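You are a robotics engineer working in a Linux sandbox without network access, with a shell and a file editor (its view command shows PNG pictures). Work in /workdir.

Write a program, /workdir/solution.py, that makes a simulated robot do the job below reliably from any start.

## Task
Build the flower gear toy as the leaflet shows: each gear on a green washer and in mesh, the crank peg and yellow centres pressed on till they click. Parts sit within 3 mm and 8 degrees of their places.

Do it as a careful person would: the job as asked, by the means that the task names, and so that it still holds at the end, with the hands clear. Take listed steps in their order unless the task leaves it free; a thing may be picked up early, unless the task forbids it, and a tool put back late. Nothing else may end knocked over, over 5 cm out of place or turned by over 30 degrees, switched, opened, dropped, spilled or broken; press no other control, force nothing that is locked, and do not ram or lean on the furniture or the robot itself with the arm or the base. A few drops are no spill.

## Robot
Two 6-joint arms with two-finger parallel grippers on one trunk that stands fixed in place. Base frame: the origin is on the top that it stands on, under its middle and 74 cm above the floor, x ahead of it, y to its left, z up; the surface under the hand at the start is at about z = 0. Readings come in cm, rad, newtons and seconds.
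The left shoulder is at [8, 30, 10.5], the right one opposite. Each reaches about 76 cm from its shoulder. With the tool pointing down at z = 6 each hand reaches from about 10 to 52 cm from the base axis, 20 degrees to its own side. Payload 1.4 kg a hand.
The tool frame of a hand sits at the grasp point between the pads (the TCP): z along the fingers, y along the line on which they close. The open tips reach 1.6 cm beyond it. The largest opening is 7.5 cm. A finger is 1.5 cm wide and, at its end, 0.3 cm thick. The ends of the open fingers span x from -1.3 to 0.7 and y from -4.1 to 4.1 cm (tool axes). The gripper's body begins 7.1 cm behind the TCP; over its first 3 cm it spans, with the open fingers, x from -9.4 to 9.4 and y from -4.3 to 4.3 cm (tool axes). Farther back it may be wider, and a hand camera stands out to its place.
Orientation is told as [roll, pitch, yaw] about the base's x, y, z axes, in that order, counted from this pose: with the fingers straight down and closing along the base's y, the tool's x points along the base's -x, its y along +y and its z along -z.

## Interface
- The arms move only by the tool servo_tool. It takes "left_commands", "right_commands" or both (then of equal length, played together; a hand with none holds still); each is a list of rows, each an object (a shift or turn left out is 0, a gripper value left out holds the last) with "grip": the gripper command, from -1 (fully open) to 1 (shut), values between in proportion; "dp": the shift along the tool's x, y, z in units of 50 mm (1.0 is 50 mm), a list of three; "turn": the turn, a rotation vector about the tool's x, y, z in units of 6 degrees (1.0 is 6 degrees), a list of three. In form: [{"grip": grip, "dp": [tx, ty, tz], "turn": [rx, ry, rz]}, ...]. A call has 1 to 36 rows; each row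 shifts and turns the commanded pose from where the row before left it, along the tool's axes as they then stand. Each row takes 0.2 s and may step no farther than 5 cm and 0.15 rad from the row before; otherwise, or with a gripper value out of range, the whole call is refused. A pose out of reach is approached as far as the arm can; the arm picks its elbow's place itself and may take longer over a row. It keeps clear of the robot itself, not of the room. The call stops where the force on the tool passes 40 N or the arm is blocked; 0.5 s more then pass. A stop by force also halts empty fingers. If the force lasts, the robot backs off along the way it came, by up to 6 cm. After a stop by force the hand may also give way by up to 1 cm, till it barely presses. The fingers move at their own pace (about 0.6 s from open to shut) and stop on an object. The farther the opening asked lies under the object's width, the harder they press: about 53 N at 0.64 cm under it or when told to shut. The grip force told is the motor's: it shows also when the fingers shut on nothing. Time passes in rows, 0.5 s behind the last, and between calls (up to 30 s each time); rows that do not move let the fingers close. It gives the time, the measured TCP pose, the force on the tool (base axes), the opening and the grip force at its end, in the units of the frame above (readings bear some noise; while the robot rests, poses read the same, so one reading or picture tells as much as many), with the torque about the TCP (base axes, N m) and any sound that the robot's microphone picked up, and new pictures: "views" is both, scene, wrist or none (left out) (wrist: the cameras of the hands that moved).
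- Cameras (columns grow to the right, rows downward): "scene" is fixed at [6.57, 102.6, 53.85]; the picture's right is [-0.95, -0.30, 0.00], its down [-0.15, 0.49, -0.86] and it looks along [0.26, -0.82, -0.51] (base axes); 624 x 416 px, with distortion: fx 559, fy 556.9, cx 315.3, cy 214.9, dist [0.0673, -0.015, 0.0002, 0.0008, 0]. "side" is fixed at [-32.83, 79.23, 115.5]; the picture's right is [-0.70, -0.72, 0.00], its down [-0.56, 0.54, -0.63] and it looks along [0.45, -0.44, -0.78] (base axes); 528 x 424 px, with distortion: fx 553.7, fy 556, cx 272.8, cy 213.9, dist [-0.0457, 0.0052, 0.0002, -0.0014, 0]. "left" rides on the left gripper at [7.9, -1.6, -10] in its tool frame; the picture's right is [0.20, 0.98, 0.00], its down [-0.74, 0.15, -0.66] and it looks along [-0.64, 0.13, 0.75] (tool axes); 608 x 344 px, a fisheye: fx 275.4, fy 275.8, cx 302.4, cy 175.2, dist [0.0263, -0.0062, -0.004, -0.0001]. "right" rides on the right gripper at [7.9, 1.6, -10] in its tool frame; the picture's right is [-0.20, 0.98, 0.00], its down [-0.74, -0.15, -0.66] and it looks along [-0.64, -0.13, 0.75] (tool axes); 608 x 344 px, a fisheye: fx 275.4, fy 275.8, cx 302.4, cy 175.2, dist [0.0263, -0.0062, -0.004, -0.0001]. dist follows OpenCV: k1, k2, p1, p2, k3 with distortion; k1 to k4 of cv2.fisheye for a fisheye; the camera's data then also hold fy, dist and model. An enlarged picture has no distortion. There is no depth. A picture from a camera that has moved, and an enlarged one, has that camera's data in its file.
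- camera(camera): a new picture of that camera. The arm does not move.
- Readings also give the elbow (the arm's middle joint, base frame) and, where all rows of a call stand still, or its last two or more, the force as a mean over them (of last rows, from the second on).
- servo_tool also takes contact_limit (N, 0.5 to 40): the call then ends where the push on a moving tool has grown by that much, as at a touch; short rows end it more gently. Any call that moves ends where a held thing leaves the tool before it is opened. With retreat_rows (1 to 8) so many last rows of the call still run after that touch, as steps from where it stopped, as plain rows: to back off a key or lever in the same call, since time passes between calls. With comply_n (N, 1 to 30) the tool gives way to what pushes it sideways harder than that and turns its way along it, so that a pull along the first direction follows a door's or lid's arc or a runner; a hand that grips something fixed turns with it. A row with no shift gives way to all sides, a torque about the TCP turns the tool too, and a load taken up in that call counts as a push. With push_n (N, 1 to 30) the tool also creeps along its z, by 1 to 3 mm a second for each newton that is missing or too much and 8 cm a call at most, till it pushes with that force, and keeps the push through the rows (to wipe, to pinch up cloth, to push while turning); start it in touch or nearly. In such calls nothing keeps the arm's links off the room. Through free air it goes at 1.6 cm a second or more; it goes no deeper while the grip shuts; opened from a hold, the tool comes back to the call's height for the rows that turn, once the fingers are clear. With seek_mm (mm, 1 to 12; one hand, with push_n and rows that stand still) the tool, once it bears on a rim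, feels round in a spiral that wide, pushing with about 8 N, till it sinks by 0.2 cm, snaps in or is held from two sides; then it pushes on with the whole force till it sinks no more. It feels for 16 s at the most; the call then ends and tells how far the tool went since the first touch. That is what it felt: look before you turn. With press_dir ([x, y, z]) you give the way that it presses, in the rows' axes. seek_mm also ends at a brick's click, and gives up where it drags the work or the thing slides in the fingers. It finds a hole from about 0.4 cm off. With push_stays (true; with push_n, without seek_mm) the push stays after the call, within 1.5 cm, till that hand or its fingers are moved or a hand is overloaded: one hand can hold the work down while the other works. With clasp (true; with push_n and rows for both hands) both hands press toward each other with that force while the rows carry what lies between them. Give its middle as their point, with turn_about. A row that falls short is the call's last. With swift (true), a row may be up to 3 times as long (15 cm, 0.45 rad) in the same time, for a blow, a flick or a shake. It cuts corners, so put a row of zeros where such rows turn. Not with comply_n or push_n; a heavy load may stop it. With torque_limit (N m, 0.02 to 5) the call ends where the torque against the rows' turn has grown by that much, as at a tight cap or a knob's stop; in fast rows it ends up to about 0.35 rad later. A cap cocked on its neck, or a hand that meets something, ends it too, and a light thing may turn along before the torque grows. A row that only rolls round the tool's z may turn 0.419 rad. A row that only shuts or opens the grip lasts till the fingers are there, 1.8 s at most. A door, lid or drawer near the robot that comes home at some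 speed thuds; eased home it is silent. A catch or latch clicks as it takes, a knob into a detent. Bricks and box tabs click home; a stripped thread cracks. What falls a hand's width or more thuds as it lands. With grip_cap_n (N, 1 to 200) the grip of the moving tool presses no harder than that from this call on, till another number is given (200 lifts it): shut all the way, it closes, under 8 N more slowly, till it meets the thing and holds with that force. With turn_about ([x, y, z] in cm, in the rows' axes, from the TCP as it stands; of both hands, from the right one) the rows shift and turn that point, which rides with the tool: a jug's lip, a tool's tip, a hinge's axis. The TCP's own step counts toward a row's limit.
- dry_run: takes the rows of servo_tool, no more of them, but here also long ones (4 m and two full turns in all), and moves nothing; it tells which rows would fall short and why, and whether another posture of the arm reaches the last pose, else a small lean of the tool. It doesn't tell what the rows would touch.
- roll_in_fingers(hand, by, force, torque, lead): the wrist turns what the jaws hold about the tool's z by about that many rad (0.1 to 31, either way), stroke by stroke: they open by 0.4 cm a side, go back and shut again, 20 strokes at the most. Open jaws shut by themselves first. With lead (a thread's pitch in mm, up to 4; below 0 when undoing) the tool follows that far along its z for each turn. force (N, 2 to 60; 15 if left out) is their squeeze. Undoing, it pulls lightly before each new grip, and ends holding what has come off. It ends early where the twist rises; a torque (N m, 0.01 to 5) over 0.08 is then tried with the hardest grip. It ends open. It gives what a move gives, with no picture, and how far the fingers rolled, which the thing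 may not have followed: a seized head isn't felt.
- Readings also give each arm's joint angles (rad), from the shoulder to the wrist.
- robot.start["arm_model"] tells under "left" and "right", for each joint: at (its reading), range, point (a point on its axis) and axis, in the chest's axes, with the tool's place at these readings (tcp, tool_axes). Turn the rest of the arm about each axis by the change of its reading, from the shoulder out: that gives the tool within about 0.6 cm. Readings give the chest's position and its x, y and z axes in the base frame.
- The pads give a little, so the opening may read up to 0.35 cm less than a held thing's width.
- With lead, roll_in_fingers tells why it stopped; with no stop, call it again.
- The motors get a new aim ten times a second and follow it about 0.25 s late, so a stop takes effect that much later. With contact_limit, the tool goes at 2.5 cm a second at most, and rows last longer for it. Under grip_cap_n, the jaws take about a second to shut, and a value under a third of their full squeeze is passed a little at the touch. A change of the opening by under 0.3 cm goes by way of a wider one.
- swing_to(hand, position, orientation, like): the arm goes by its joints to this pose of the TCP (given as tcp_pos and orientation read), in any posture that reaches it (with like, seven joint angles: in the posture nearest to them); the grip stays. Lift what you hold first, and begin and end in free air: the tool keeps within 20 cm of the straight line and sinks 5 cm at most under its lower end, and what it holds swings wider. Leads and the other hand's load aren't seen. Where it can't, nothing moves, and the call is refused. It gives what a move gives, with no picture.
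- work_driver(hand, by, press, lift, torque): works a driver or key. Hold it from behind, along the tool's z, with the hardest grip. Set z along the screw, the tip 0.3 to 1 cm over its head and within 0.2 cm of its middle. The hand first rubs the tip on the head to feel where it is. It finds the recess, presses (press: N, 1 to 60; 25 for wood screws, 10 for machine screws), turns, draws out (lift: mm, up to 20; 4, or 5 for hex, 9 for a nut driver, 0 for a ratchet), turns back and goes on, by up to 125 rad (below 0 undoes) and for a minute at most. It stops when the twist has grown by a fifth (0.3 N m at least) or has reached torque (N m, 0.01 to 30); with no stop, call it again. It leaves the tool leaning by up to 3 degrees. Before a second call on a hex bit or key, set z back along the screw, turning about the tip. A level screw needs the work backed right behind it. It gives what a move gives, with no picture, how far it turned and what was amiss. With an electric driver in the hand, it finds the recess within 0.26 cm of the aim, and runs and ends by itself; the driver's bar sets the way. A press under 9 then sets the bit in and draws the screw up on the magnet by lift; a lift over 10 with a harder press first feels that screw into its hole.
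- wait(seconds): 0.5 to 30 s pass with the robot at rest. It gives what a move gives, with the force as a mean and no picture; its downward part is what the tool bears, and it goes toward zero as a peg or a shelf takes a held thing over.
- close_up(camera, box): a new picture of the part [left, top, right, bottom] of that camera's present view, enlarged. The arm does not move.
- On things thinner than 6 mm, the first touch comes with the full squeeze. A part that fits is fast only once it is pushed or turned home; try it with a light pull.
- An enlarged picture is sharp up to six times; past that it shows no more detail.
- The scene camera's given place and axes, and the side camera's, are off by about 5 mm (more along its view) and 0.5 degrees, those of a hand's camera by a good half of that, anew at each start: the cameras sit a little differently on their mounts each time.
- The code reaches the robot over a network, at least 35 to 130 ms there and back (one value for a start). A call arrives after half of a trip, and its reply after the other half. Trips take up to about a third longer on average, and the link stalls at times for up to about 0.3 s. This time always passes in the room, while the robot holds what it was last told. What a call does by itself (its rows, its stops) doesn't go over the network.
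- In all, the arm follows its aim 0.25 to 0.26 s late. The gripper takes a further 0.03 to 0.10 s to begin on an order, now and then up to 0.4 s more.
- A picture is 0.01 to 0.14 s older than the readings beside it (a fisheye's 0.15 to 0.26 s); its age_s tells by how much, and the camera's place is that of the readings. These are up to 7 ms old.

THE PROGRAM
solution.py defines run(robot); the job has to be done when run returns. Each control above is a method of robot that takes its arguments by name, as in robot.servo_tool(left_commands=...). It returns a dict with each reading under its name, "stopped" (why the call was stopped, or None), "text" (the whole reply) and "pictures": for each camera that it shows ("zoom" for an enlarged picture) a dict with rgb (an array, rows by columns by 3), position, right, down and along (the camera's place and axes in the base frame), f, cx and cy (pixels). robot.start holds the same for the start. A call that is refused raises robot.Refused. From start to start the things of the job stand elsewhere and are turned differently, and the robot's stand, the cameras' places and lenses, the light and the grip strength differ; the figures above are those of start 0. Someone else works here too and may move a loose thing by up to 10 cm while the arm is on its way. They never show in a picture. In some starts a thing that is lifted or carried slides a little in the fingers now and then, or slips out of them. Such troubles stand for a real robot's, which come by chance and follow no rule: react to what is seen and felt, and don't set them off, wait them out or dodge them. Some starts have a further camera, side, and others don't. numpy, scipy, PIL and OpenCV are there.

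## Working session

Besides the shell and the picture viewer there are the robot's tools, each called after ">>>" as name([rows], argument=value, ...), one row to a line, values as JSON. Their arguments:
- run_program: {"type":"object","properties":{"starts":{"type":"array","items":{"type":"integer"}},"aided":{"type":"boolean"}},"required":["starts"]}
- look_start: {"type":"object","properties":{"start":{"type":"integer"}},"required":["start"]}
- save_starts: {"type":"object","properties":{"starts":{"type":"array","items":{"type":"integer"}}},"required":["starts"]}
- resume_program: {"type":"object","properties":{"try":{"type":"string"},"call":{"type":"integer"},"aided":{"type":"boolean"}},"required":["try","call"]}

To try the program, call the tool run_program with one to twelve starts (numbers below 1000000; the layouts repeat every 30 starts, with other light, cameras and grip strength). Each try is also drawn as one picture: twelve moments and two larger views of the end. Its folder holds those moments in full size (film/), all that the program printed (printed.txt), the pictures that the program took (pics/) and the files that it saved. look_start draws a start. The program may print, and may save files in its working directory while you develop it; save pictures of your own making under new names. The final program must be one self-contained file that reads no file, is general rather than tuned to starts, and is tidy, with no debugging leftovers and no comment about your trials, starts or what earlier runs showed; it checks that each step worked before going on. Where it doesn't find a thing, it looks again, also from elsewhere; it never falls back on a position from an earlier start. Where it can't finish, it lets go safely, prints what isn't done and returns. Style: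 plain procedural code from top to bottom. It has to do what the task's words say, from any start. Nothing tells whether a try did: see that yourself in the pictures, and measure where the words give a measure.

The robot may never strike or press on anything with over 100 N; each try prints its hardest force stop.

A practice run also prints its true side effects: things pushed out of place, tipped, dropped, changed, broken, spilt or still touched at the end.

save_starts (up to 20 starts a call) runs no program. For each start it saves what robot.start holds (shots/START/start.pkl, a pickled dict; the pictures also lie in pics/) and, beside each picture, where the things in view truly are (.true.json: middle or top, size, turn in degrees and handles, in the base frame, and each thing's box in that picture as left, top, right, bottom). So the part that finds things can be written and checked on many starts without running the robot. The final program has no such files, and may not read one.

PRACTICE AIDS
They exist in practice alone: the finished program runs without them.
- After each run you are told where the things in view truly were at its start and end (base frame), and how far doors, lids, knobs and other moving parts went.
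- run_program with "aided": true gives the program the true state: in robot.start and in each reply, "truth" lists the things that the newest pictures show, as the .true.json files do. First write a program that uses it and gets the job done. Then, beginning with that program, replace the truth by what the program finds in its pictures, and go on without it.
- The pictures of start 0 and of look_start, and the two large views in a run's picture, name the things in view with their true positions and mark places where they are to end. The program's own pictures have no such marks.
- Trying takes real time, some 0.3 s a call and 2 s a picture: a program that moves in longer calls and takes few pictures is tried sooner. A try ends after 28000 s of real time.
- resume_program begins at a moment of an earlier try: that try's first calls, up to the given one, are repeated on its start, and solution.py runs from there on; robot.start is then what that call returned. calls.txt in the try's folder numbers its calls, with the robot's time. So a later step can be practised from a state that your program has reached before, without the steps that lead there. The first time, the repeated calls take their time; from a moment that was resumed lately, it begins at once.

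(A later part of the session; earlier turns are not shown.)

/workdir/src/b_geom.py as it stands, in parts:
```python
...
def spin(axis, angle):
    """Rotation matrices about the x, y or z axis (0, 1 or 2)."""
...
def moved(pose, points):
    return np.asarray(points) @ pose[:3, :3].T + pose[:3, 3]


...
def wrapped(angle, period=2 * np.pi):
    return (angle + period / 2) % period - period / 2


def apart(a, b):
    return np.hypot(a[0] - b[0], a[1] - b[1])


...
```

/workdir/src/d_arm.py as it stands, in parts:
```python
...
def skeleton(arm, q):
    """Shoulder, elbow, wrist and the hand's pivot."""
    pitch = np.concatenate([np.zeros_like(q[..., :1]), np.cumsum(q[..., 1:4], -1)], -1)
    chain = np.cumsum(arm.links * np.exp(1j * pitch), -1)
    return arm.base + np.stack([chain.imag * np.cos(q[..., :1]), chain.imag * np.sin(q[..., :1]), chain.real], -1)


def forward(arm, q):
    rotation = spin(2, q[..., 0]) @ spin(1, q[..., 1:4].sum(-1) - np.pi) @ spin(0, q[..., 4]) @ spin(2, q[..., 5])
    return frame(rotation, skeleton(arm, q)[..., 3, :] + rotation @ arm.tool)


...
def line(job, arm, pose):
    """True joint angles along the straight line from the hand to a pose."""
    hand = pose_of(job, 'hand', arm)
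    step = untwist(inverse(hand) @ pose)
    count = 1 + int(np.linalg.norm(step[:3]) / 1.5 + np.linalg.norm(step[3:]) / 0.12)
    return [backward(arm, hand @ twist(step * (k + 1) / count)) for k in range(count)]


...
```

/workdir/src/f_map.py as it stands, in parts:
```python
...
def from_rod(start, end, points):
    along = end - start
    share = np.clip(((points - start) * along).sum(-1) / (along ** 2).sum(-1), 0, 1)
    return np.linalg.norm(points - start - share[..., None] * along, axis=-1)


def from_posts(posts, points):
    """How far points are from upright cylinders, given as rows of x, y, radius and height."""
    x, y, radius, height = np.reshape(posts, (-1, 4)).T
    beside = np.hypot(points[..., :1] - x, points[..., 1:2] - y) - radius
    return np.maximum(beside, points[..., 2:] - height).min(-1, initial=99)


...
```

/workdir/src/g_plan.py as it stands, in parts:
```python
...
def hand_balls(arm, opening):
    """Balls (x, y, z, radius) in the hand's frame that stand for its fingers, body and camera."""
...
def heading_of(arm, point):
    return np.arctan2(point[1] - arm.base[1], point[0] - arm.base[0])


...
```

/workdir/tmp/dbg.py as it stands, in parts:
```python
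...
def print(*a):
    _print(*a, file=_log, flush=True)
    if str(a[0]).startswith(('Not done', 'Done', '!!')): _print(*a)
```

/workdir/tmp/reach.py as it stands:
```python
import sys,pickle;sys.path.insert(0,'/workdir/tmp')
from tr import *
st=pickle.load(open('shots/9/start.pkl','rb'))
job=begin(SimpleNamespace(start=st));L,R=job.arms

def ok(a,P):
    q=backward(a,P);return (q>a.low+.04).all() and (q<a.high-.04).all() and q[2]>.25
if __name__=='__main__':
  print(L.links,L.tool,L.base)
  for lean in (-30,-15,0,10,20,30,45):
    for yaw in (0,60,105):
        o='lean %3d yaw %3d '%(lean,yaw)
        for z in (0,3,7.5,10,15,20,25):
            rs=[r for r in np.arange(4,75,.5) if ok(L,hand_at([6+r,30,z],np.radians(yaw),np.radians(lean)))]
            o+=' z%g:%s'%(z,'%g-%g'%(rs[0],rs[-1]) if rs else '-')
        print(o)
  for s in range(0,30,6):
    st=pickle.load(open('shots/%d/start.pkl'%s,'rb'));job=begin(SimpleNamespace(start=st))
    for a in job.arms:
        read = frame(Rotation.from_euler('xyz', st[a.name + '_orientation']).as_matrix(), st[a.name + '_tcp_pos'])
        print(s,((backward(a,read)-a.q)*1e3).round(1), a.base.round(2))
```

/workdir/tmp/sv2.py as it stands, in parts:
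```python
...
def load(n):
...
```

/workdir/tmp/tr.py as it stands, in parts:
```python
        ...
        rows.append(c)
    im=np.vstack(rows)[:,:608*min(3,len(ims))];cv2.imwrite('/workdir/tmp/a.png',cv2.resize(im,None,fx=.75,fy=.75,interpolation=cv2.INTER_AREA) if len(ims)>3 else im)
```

>>> run_program(starts=[3,9,18,22], aided=true)

```text
start 3: the program ran to its end; ended at 39 s after 454 calls; force stops 0; side effects: none; picture: runs/021_start3/film.png
truly, at the start (base frame, cm): gear board middle [31.8, 2.6, 2.9], turned -91.0 degrees; leaf washer middle [44.5, 9.1, 0.5], turned -148.0 degrees; petal gear middle [40.7, 29.5, 1.0], turned 36.0 degrees; leaf washer middle [20.9, -14.7, 0.5], turned 151.0 degrees; petal gear middle [10.2, 10.6, 1.0], turned -82.0 degrees; leaf washer middle [28.5, -17.9, 0.5], turned 93.0 degrees; petal gear middle [31.6, 41.5, 1.0], turned -18.0 degrees; leaf washer middle [18.2, -3.0, 0.5], turned -147.0 degrees; petal gear middle [41.1, 20.5, 1.0], turned 7.0 degrees; leaf washer middle [43.4, -14.9, 0.5], turned 113.0 degrees; petal gear middle [29.3, 25.6, 1.0], turned 174.0 degrees; flower centre middle [45.4, -1.2, 0.6], turned 158.0 degrees; flower centre middle [20.4, 7.1, 0.6], turned 70.0 degrees; flower centre middle [45.8, -29.0, 0.6], turned -84.0 degrees; flower centre middle [30.3, -28.1, 0.6], turned -68.0 degrees; flower centre middle [16.5, -25.2, 0.6], turned 168.0 degrees
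truly, at the end (base frame, cm): gear board middle [31.8, 2.6, 2.9], turned -91.0 degrees; leaf washer middle [44.5, 9.1, 0.5], turned -148.0 degrees; petal gear middle [40.7, 29.5, 1.0], turned 36.0 degrees; leaf washer middle [20.9, -14.7, 0.5], turned 151.0 degrees; petal gear middle [10.2, 10.6, 1.0], turned -82.0 degrees; leaf washer middle [28.5, -17.9, 0.5], turned 93.0 degrees; petal gear middle [31.6, 41.5, 1.0], turned -18.0 degrees; leaf washer middle [18.2, -3.0, 0.5], turned -147.0 degrees; petal gear middle [41.1, 20.5, 1.0], turned 7.0 degrees; leaf washer middle [43.4, -14.9, 0.5], turned 113.0 degrees; petal gear middle [29.3, 25.6, 1.0], turned 174.0 degrees; flower centre middle [45.4, -1.2, 0.6], turned 158.0 degrees; flower centre middle [20.4, 7.1, 0.6], turned 70.0 degrees; flower centre middle [45.8, -29.0, 0.6], turned -84.0 degrees; flower centre middle [30.3, -28.1, 0.6], turned -68.0 degrees; flower centre middle [16.5, -25.2, 0.6], turned 168.0 degrees

start 9: the program ran to its end; ended at 51 s after 454 calls; force stops 0; side effects: none; picture: runs/021_start9/film.png
truly, at the start (base frame, cm): gear board middle [32.0, 6.0, 2.9], turned -90.0 degrees; leaf washer middle [17.3, 10.9, 0.5], turned 120.0 degrees; petal gear middle [22.3, 41.2, 1.0], turned 146.0 degrees; leaf washer middle [29.9, -19.8, 0.5], turned 112.0 degrees; petal gear middle [7.0, 11.1, 1.0], turned -15.0 degrees; leaf washer middle [43.0, -17.6, 0.5], turned 119.0 degrees; petal gear middle [44.1, -2.9, 1.0], turned 96.0 degrees; leaf washer middle [45.4, 11.7, 0.5], turned 138.0 degrees; petal gear middle [13.8, 22.7, 1.0], turned 151.0 degrees; leaf washer middle [20.2, -22.2, 0.5], turned 121.0 degrees; petal gear middle [39.7, 29.2,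 1.0], turned -26.0 degrees; flower centre middle [15.7, -2.3, 0.6], turned 35.0 degrees; flower centre middle [23.4, -10.3, 0.6], turned 24.0 degrees; flower centre middle [38.7, -11.9, 0.6], turned -23.0 degrees; flower centre middle [31.0, -28.0, 0.6], turned -70.0 degrees; crank peg middle [16.1, 3.5, 1.7], turned -6.0 degrees
truly, at the end (base frame, cm): gear board middle [32.0, 6.0, 2.9], turned -90.0 degrees; leaf washer middle [17.3, 10.9, 0.5], turned 120.0 degrees; petal gear middle [22.3, 41.2, 1.0], turned 146.0 degrees; leaf washer middle [29.9, -19.8, 0.5], turned 112.0 degrees; petal gear middle [7.0, 11.1, 1.0], turned -15.0 degrees; leaf washer middle [43.0, -17.6, 0.5], turned 119.0 degrees; petal gear middle [44.1, -2.9, 1.0], turned 96.0 degrees; leaf washer middle [45.4, 11.7, 0.5], turned 138.0 degrees; petal gear middle [13.8, 22.7, 1.0], turned 151.0 degrees; leaf washer middle [20.2, -22.2, 0.5], turned 121.0 degrees; petal gear middle [39.7, 29.2, 1.0], turned -26.0 degrees; flower centre middle [15.7, -2.3, 0.6], turned 35.0 degrees; flower centre middle [23.4, -10.3, 0.6], turned 24.0 degrees; flower centre middle [38.7, -11.9, 0.6], turned -23.0 degrees; flower centre middle [31.0, -28.0, 0.6], turned -70.0 degrees; crank peg middle [16.1, 3.5, 1.7], turned -6.0 degrees

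start 18: the program ran to its end; ended at 56 s after 454 calls; force stops 0; side effects: none; picture: runs/021_start18/film.png
truly, at the start (base frame, cm): gear board middle [33.4, 26.8, 2.9], turned -92.0 degrees; leaf washer middle [15.2, -2.4, 0.5], turned -158.0 degrees; petal gear middle [45.4, 54.9, 1.0], turned 153.0 degrees; leaf washer middle [23.9, 0.5, 0.5], turned 176.0 degrees; petal gear middle [22.2, 53.5, 1.0], turned -31.0 degrees; leaf washer middle [13.9, -11.2, 0.5], turned 74.0 degrees; petal gear middle [12.5, 52.4, 1.0], turned 18.0 degrees; leaf washer middle [49.6, -4.5, 0.5], turned -152.0 degrees; petal gear middle [13.4, 41.0, 1.0], turned -99.0 degrees; leaf washer middle [35.3, 2.5, 0.5], turned -134.0 degrees; petal gear middle [17.5, 29.0, 1.0], turned -105.0 degrees; flower centre middle [44.4, 11.5, 0.6], turned -30.0 degrees; flower centre middle [49.1, 5.0, 0.6], turned 164.0 degrees; flower centre middle [22.0, 15.8, 0.6], turned 40.0 degrees; flower centre middle [49.5, 22.6, 0.6], turned 62.0 degrees; flower centre middle [20.0, -4.4, 0.6], turned -163.0 degrees
truly, at the end (base frame, cm): gear board middle [33.4, 26.8, 2.9], turned -92.0 degrees; leaf washer middle [15.2, -2.4, 0.5], turned -158.0 degrees; petal gear middle [45.4, 54.9, 1.0], turned 153.0 degrees; leaf washer middle [23.9, 0.5, 0.5], turned 176.0 degrees; petal gear middle [22.2, 53.5, 1.0], turned -31.0 degrees; leaf washer middle [13.9, -11.2, 0.5], turned 74.0 degrees; petal gear middle [12.5, 52.4, 1.0], turned 18.0 degrees; leaf washer middle [49.6, -4.5, 0.5], turned -152.0 degrees; petal gear middle [13.4, 41.0, 1.0], turned -99.0 degrees; leaf washer middle [35.3, 2.5, 0.5], turned -134.0 degrees; petal gear middle [17.5, 29.0,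 1.0], turned -105.0 degrees; flower centre middle [44.4, 11.5, 0.6], turned -30.0 degrees; flower centre middle [49.1, 5.0, 0.6], turned 164.0 degrees; flower centre middle [22.0, 15.8, 0.6], turned 40.0 degrees; flower centre middle [49.5, 22.6, 0.6], turned 62.0 degrees; flower centre middle [20.0, -4.4, 0.6], turned -163.0 degrees

start 22: the program ran to its end; ended at 49 s after 454 calls; force stops 0; side effects: none; picture: runs/021_start22/film.png
truly, at the start (base frame, cm): gear board middle [31.0, 8.6, 2.9], turned -86.0 degrees; leaf washer middle [46.5, 13.1, 0.5], turned -153.0 degrees; petal gear middle [28.2, 32.3, 1.0], turned 72.0 degrees; leaf washer middle [26.7, -16.3, 0.5], turned -23.0 degrees; petal gear middle [17.4, 25.3, 1.0], turned -118.0 degrees; leaf washer middle [44.9, -2.8, 0.5], turned 125.0 degrees; petal gear middle [24.3, 49.3, 1.0], turned 106.0 degrees; leaf washer middle [9.0, -2.9, 0.5], turned 16.0 degrees; petal gear middle [42.4, 30.8, 1.0], turned 27.0 degrees; leaf washer middle [45.9, -19.1, 0.5], turned -156.0 degrees; petal gear middle [9.1, 45.2, 1.0], turned -36.0 degrees; flower centre middle [36.3, -18.2, 0.6], turned 150.0 degrees; flower centre middle [28.5, -9.8, 0.6], turned -5.0 degrees; flower centre middle [11.4, -18.2, 0.6], turned 92.0 degrees; flower centre middle [20.4, -11.0, 0.6], turned -33.0 degrees; flower centre middle [19.5, -5.0, 0.6], turned 89.0 degrees
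truly, at the end (base frame, cm): gear board middle [31.0, 8.6, 2.9], turned -86.0 degrees; leaf washer middle [46.5, 13.1, 0.5], turned -153.0 degrees; petal gear middle [28.2, 32.3, 1.0], turned 72.0 degrees; leaf washer middle [26.7, -16.3, 0.5], turned -23.0 degrees; petal gear middle [17.4, 25.3, 1.0], turned -118.0 degrees; leaf washer middle [44.9, -2.8, 0.5], turned 125.0 degrees; petal gear middle [24.3, 49.3, 1.0], turned 106.0 degrees; leaf washer middle [9.0, -2.9, 0.5], turned 16.0 degrees; petal gear middle [42.4, 30.8, 1.0], turned 27.0 degrees; leaf washer middle [45.9, -19.1, 0.5], turned -156.0 degrees; petal gear middle [9.1, 45.2, 1.0], turned -36.0 degrees; flower centre middle [36.3, -18.2, 0.6], turned 150.0 degrees; flower centre middle [28.5, -9.8, 0.6], turned -5.0 degrees; flower centre middle [11.4, -18.2, 0.6], turned 92.0 degrees; flower centre middle [20.4, -11.0, 0.6], turned -33.0 degrees; flower centre middle [19.5, -5.0, 0.6], turned 89.0 degrees
```

```bash
cd /workdir; cat > tmp/orc2.py <<'E'
from reach import *
import glob,re,collections
from scipy.optimize import minimize
O=[o for f in glob.glob('runs/021*/oracle.pkl') for o in pickle.load(open(f,'rb'))]
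print(collections.Counter(re.sub(r'[\d.]+ (cm|rad)','#',o[-1])[:95] for o in O).most_common(9))
O=[o for o in O if o[-1].startswith('every') or o[-1].startswith('row 2 ') or 'row 2 (' in o[-1][:12] and not o[-1].startswith('row 1')]
bad=np.array([not o[-1].startswith('every') for o in O]);r=np.array([o[5] for o in O])
own=np.array([apart(o[1],job.arms[o[0]=='right'].base)<14 for o in O]);mast=np.array([np.hypot(*o[1][:2])<16 for o in O]);oth=~own&~mast
for n,m in(('own',own),('mast',mast),('other',oth)):
    print(n,[(k,int((m&(np.floor(r)==k)).sum()),round(float(bad[m&(np.floor(r)==k)].mean()),2)) for k in range(-4,4) if (m&(np.floor(r)==k)).any()])
for n,m in(('own',own),('mast',mast)):
  for le in (-28,-20,-10,0,10,20,32,45):
    mm=m&np.array([round(np.degrees(o[2]))==le for o in O])
    if mm.any(): print(n,le,'ok r>=',np.sort(r[mm&~bad])[:3].round(1),'bad r<=',np.sort(r[mm&bad])[-3:].round(1),mm.sum())
E
python3 tmp/orc2.py
```

```text
[('every row is in reach', 982), ("right hand would fall short: row 2 (row 2: the arm would meet the robot's body; short by # and ", 265), ("left hand would fall short: row 2 (row 2: the arm would meet the robot's body; short by # and #", 232), ('right hand would fall short: row 1, 2 (row 1: joint 6 at its end (1 is at the shoulder); short ', 122), ('left hand would fall short: row 1, 2 (row 1: joint 6 at its end (1 is at the shoulder); short b', 105), ('right hand would fall short: row 1, 2 (row 1: joint 4 at its end (1 is at the shoulder); short ', 19), ('left hand would fall short: row 2 (row 2: the arm would meet the other arm; short by # and #; n', 16), ('left hand would fall short: row 1 (row 1: joint 4 at its end (1 is at the shoulder); short by #', 16), ('left hand would fall short: row 1, 2 (row 1: joint 4 at its end (1 is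 at the shoulder); short b', 14)]
own [(-4, 8, 0.0), (-3, 43, 0.0), (-2, 73, 0.0), (-1, 104, 0.0), (0, 69, 0.0), (1, 25, 0.0), (2, 9, 0.0), (3, 3, 0.0)]
mast [(-4, 4, 0.0), (-3, 11, 0.0), (-2, 18, 0.0), (-1, 49, 0.0), (0, 154, 0.0), (1, 120, 0.0), (2, 107, 0.0), (3, 130, 0.0)]
other [(-4, 2, 0.0), (-3, 7, 0.0), (-2, 10, 0.0), (-1, 17, 0.0), (0, 9, 0.0), (1, 7, 0.0), (2, 3, 0.0)]
own -28 ok r>= [-2.6 -2.4 -2.3] bad r<= [] 88
own -20 ok r>= [-3.  -2.4 -1.9] bad r<= [] 56
own -10 ok r>= [-2.6 -2.4 -2.2] bad r<= [] 40
own 0 ok r>= [-3.5 -3.3 -3.2] bad r<= [] 92
own 10 ok r>= [-2.5 -2.2 -2.1] bad r<= [] 20
own 20 ok r>= [-3.1 -2.  -1.8] bad r<= [] 23
own 32 ok r>= [-3.5 -3.1 -2.9] bad r<= [] 12
own 45 ok r>= [-2.5 -2.1 -2. ] bad r<= [] 3
mast -28 ok r>= [-0.3 -0.3  0. ] bad r<= [] 23
mast -20 ok r>= [-0.9  0.1  0.4] bad r<= [] 33
mast -10 ok r>= [-1.6 -1.3 -0.9] bad r<= [] 73
mast 0 ok r>= [-3.6 -2.6 -2.6] bad r<= [] 193
mast 10 ok r>= [-3.8 -2.6 -2.6] bad r<= [] 94
mast 20 ok r>= [-3.9 -3.3 -2.8] bad r<= [] 82
mast 32 ok r>= [-2.2 -2.1 -2. ] bad r<= [] 57
mast 45 ok r>= [-0.2 -0.1 -0. ] bad r<= [] 38
```

```bash
cd /workdir; cat > tmp/orc2.py <<'E'
from reach import *
import glob,re,collections
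from scipy.optimize import minimize
O=[o for f in glob.glob('runs/021*/oracle.pkl') for o in pickle.load(open(f,'rb'))]
O=[o for o in O if o[-1].startswith('every') or "short: row 2 (row 2: the arm would meet the robot's body" in o[-1]]
bad=np.array([not o[-1].startswith('every') for o in O]);r=np.array([o[5] for o in O])
own=np.array([apart(o[1],job.arms[o[0]=='right'].base)<14 for o in O]);mast=np.array([np.hypot(*o[1][:2])<16 for o in O]);oth=~own&~mast
for n,m in(('own',own),('mast',mast),('other',oth)):
    print(n,[(k,int((m&(np.floor(r)==k)).sum()),round(float(bad[m&(np.floor(r)==k)].mean()),2)) for k in range(-4,4) if (m&(np.floor(r)==k)).any()])
# fit: group radii x capsule radii
A=[job.arms[o[0]=='right'] for o in O];Q=np.array([o[4] for o in O])
P=np.array([forward(a,q) for a,q in zip(A,Q)]);S=np.array([skeleton(a,q) for a,q in zip(A,Q)]);B=np.array([a.base for a in A])
def pts(p): return np.einsum('nij,kj->nki',P[:,:3,:3],np.array(p,float))+P[:,None,:3,3]
hb=hand_balls(L,4)
cam=np.array([moved(p,a.mount[:3,3]+[0,0,1]) for p,a in zip(P,A)])[:,None]
motor=S[:,3:]+(spin(2,Q[:,0])@spin(1,Q[:,1:4].sum(1)-np.pi)@[7,0,1])[:,None]
G={'cyl':pts(hb[:2,:3]),'cam':cam,'body':pts(hb[3:21,:3]),'fing':pts(hb[21:,:3]),'motor':motor}
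def model(x,detail=False):
    D={}
    for i,(k,X) in enumerate(G.items()):
        g=x[i]
        D[k,'base']=from_rod(B[:,None],B[:,None]+[x[12],0,x[11]],X).min(1)-g-x[5]
        D[k,'upper']=from_rod(S[:,:1],S[:,1:2],X).min(1)-g-x[6]
        D[k,'mast']=from_rod(np.array([x[8],0,0]),np.array([x[8]+x[9],0,40]),X).min(1)-g-x[7]
        D[k,'foot']=from_posts([(x[13],0,x[10],x[14])],X).min(1)-g
    return D if detail else np.min(list(D.values()),0)
x0=np.array([2.9,2.2,.5,.4,3.5,7,3.5,5,1,-20,6,10.5,0,0,5.])
def loss(x): return np.log1p(np.exp(np.where(bad,1,-1)*model(x)*2)).sum()+2e-2*((x-x0)**2).sum()
x=minimize(loss,x0,method='Powell').x;print(x.round(1),loss(x),loss(x0))
m=model(x);print(len(m),'missed',(bad&(m>0)).sum(),np.sort(m[bad&(m>0)])[-12:].round(1),'false',(~bad&(m<0)).sum(),np.sort(m[~bad&(m<0)])[:12].round(1))
D=model(x,True);K=list(D);print(collections.Counter(K[i] for i in np.argmin(list(D.values()),0)[bad]))
print('near own base, ok:')
for o in O:
    a=job.arms[o[0]=='right']
    if apart(o[1],a.base)<10.4: print('(%d,%d%s)'%(round(np.degrees(o[2])),np.degrees(wrapped(o[3]-heading_of(a,o[1])))*a.side,'' if o[-1].startswith('every') else ' X'),end=' ')
E
python3 tmp/orc2.py
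```

```text
own [(-4, 106, 0.92), (-3, 98, 0.56), (-2, 98, 0.26), (-1, 125, 0.17), (0, 78, 0.12), (1, 26, 0.04), (2, 9, 0.0), (3, 3, 0.0)]
mast [(-4, 61, 0.93), (-3, 60, 0.82), (-2, 78, 0.77), (-1, 96, 0.49), (0, 178, 0.13), (1, 131, 0.08), (2, 113, 0.05), (3, 131, 0.01)]
other [(-4, 12, 0.83), (-3, 16, 0.56), (-2, 12, 0.17), (-1, 21, 0.19), (0, 15, 0.4), (1, 9, 0.22), (2, 3, 0.0)]
[  8.6   2.5   0.1  -3.    3.2   8.2   2.9   4.8   3.1 -31.9   9.3  12.1
  -5.   -1.8   3.9] 720.3465065501097 1046.6866327386092
1479 missed 121 [3.7 3.9 3.9 4.  4.5 4.8 4.8 4.9 5.5 5.7 7.6 7.7] false 118 [-3.4 -2.8 -2.7 -2.7 -2.4 -2.3 -2.3 -2.3 -2.3 -2.2 -2.  -2. ]
Counter({('cyl', 'base'): 105, ('cyl', 'mast'): 78, ('cam', 'mast'): 76, ('cam', 'base'): 60, ('cyl', 'upper'): 43, ('body', 'mast'): 39, ('cam', 'upper'): 33, ('cyl', 'foot'): 26, ('cam', 'foot'): 24, ('body', 'foot'): 10, ('body', 'base'): 2, ('motor', 'mast'): 1})
near own base, ok:
(-10,102 X) (-28,62) (-10,-95 X) (-20,-3 X) (0,-63 X) (0,-94 X) (-28,56) (-28,-75) (0,-46 X) (0,101 X) (-20,88 X) (-20,53) (-20,32) (-28,101 X) (-20,8 X) (0,47 X) (10,93 X) (-28,67) (-20,83 X) (20,91 X) (-10,24 X) (0,76 X) (-20,-5 X) (0,97 X) (0,-86 X) (10,36 X) (-28,100 X) (0,-89 X) (0,36) (-20,-43 X) (-10,81 X) (0,102 X) (-10,-67) (-28,83) (-20,30) (20,90 X) (-28,46) (0,39) (0,101 X) (-20,-35 X) (-20,-106 X) (-20,-33 X) (0,-53 X) (0,36) (-20,-91 X) (10,102 X) (-10,109 X) (10,90 X) (-20,-35 X) (10,76 X) (20,91 X) (0,101 X) (-10,98 X) (-28,-38 X) (-28,-84) (-10,-79 X) (-28,88) (-28,62) (-28,34) (-10,45) (-20,-100 X) (10,-84 X) (-20,106 X) (0,87 X) (-20,48) (-28,60) (-28,6 X) 
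```

```bash
cd /workdir; cat > tmp/orc3.py <<'E'
import io,contextlib
with contextlib.redirect_stdout(io.StringIO()): from orc2 import *
import cv2
im=np.full((8*130,1100,3),255,np.uint8)
for o,b,ow in zip(O,bad,own):
    a=job.arms[o[0]=='right'];d=apart(o[1],a.base)
    if d>14: continue
    k=[-28,-20,-10,0,10,20,32,45].index(round(np.degrees(o[2])));y=np.degrees(wrapped(o[3]-heading_of(a,o[1])))*a.side
    cv2.circle(im,(int(550+y*4.5),int(k*130+125-(d-9)*23)),4,(0,0,255) if b else (0,160,0),-1)
for k,l in enumerate([-28,-20,-10,0,10,20,32,45]):
    cv2.putText(im,str(l),(2,k*130+20),0,.6,(0,0,0),1);cv2.line(im,(0,k*130+128),(1100,k*130+128),(0,0,0),1)
for y in (-90,-45,0,45,90): cv2.line(im,(int(550+y*4.5),0),(int(550+y*4.5),1040),(200,200,200),1)
cv2.imwrite('tmp/a.png',im)
E
python3 tmp/orc3.py
```

```text
(no output)
```

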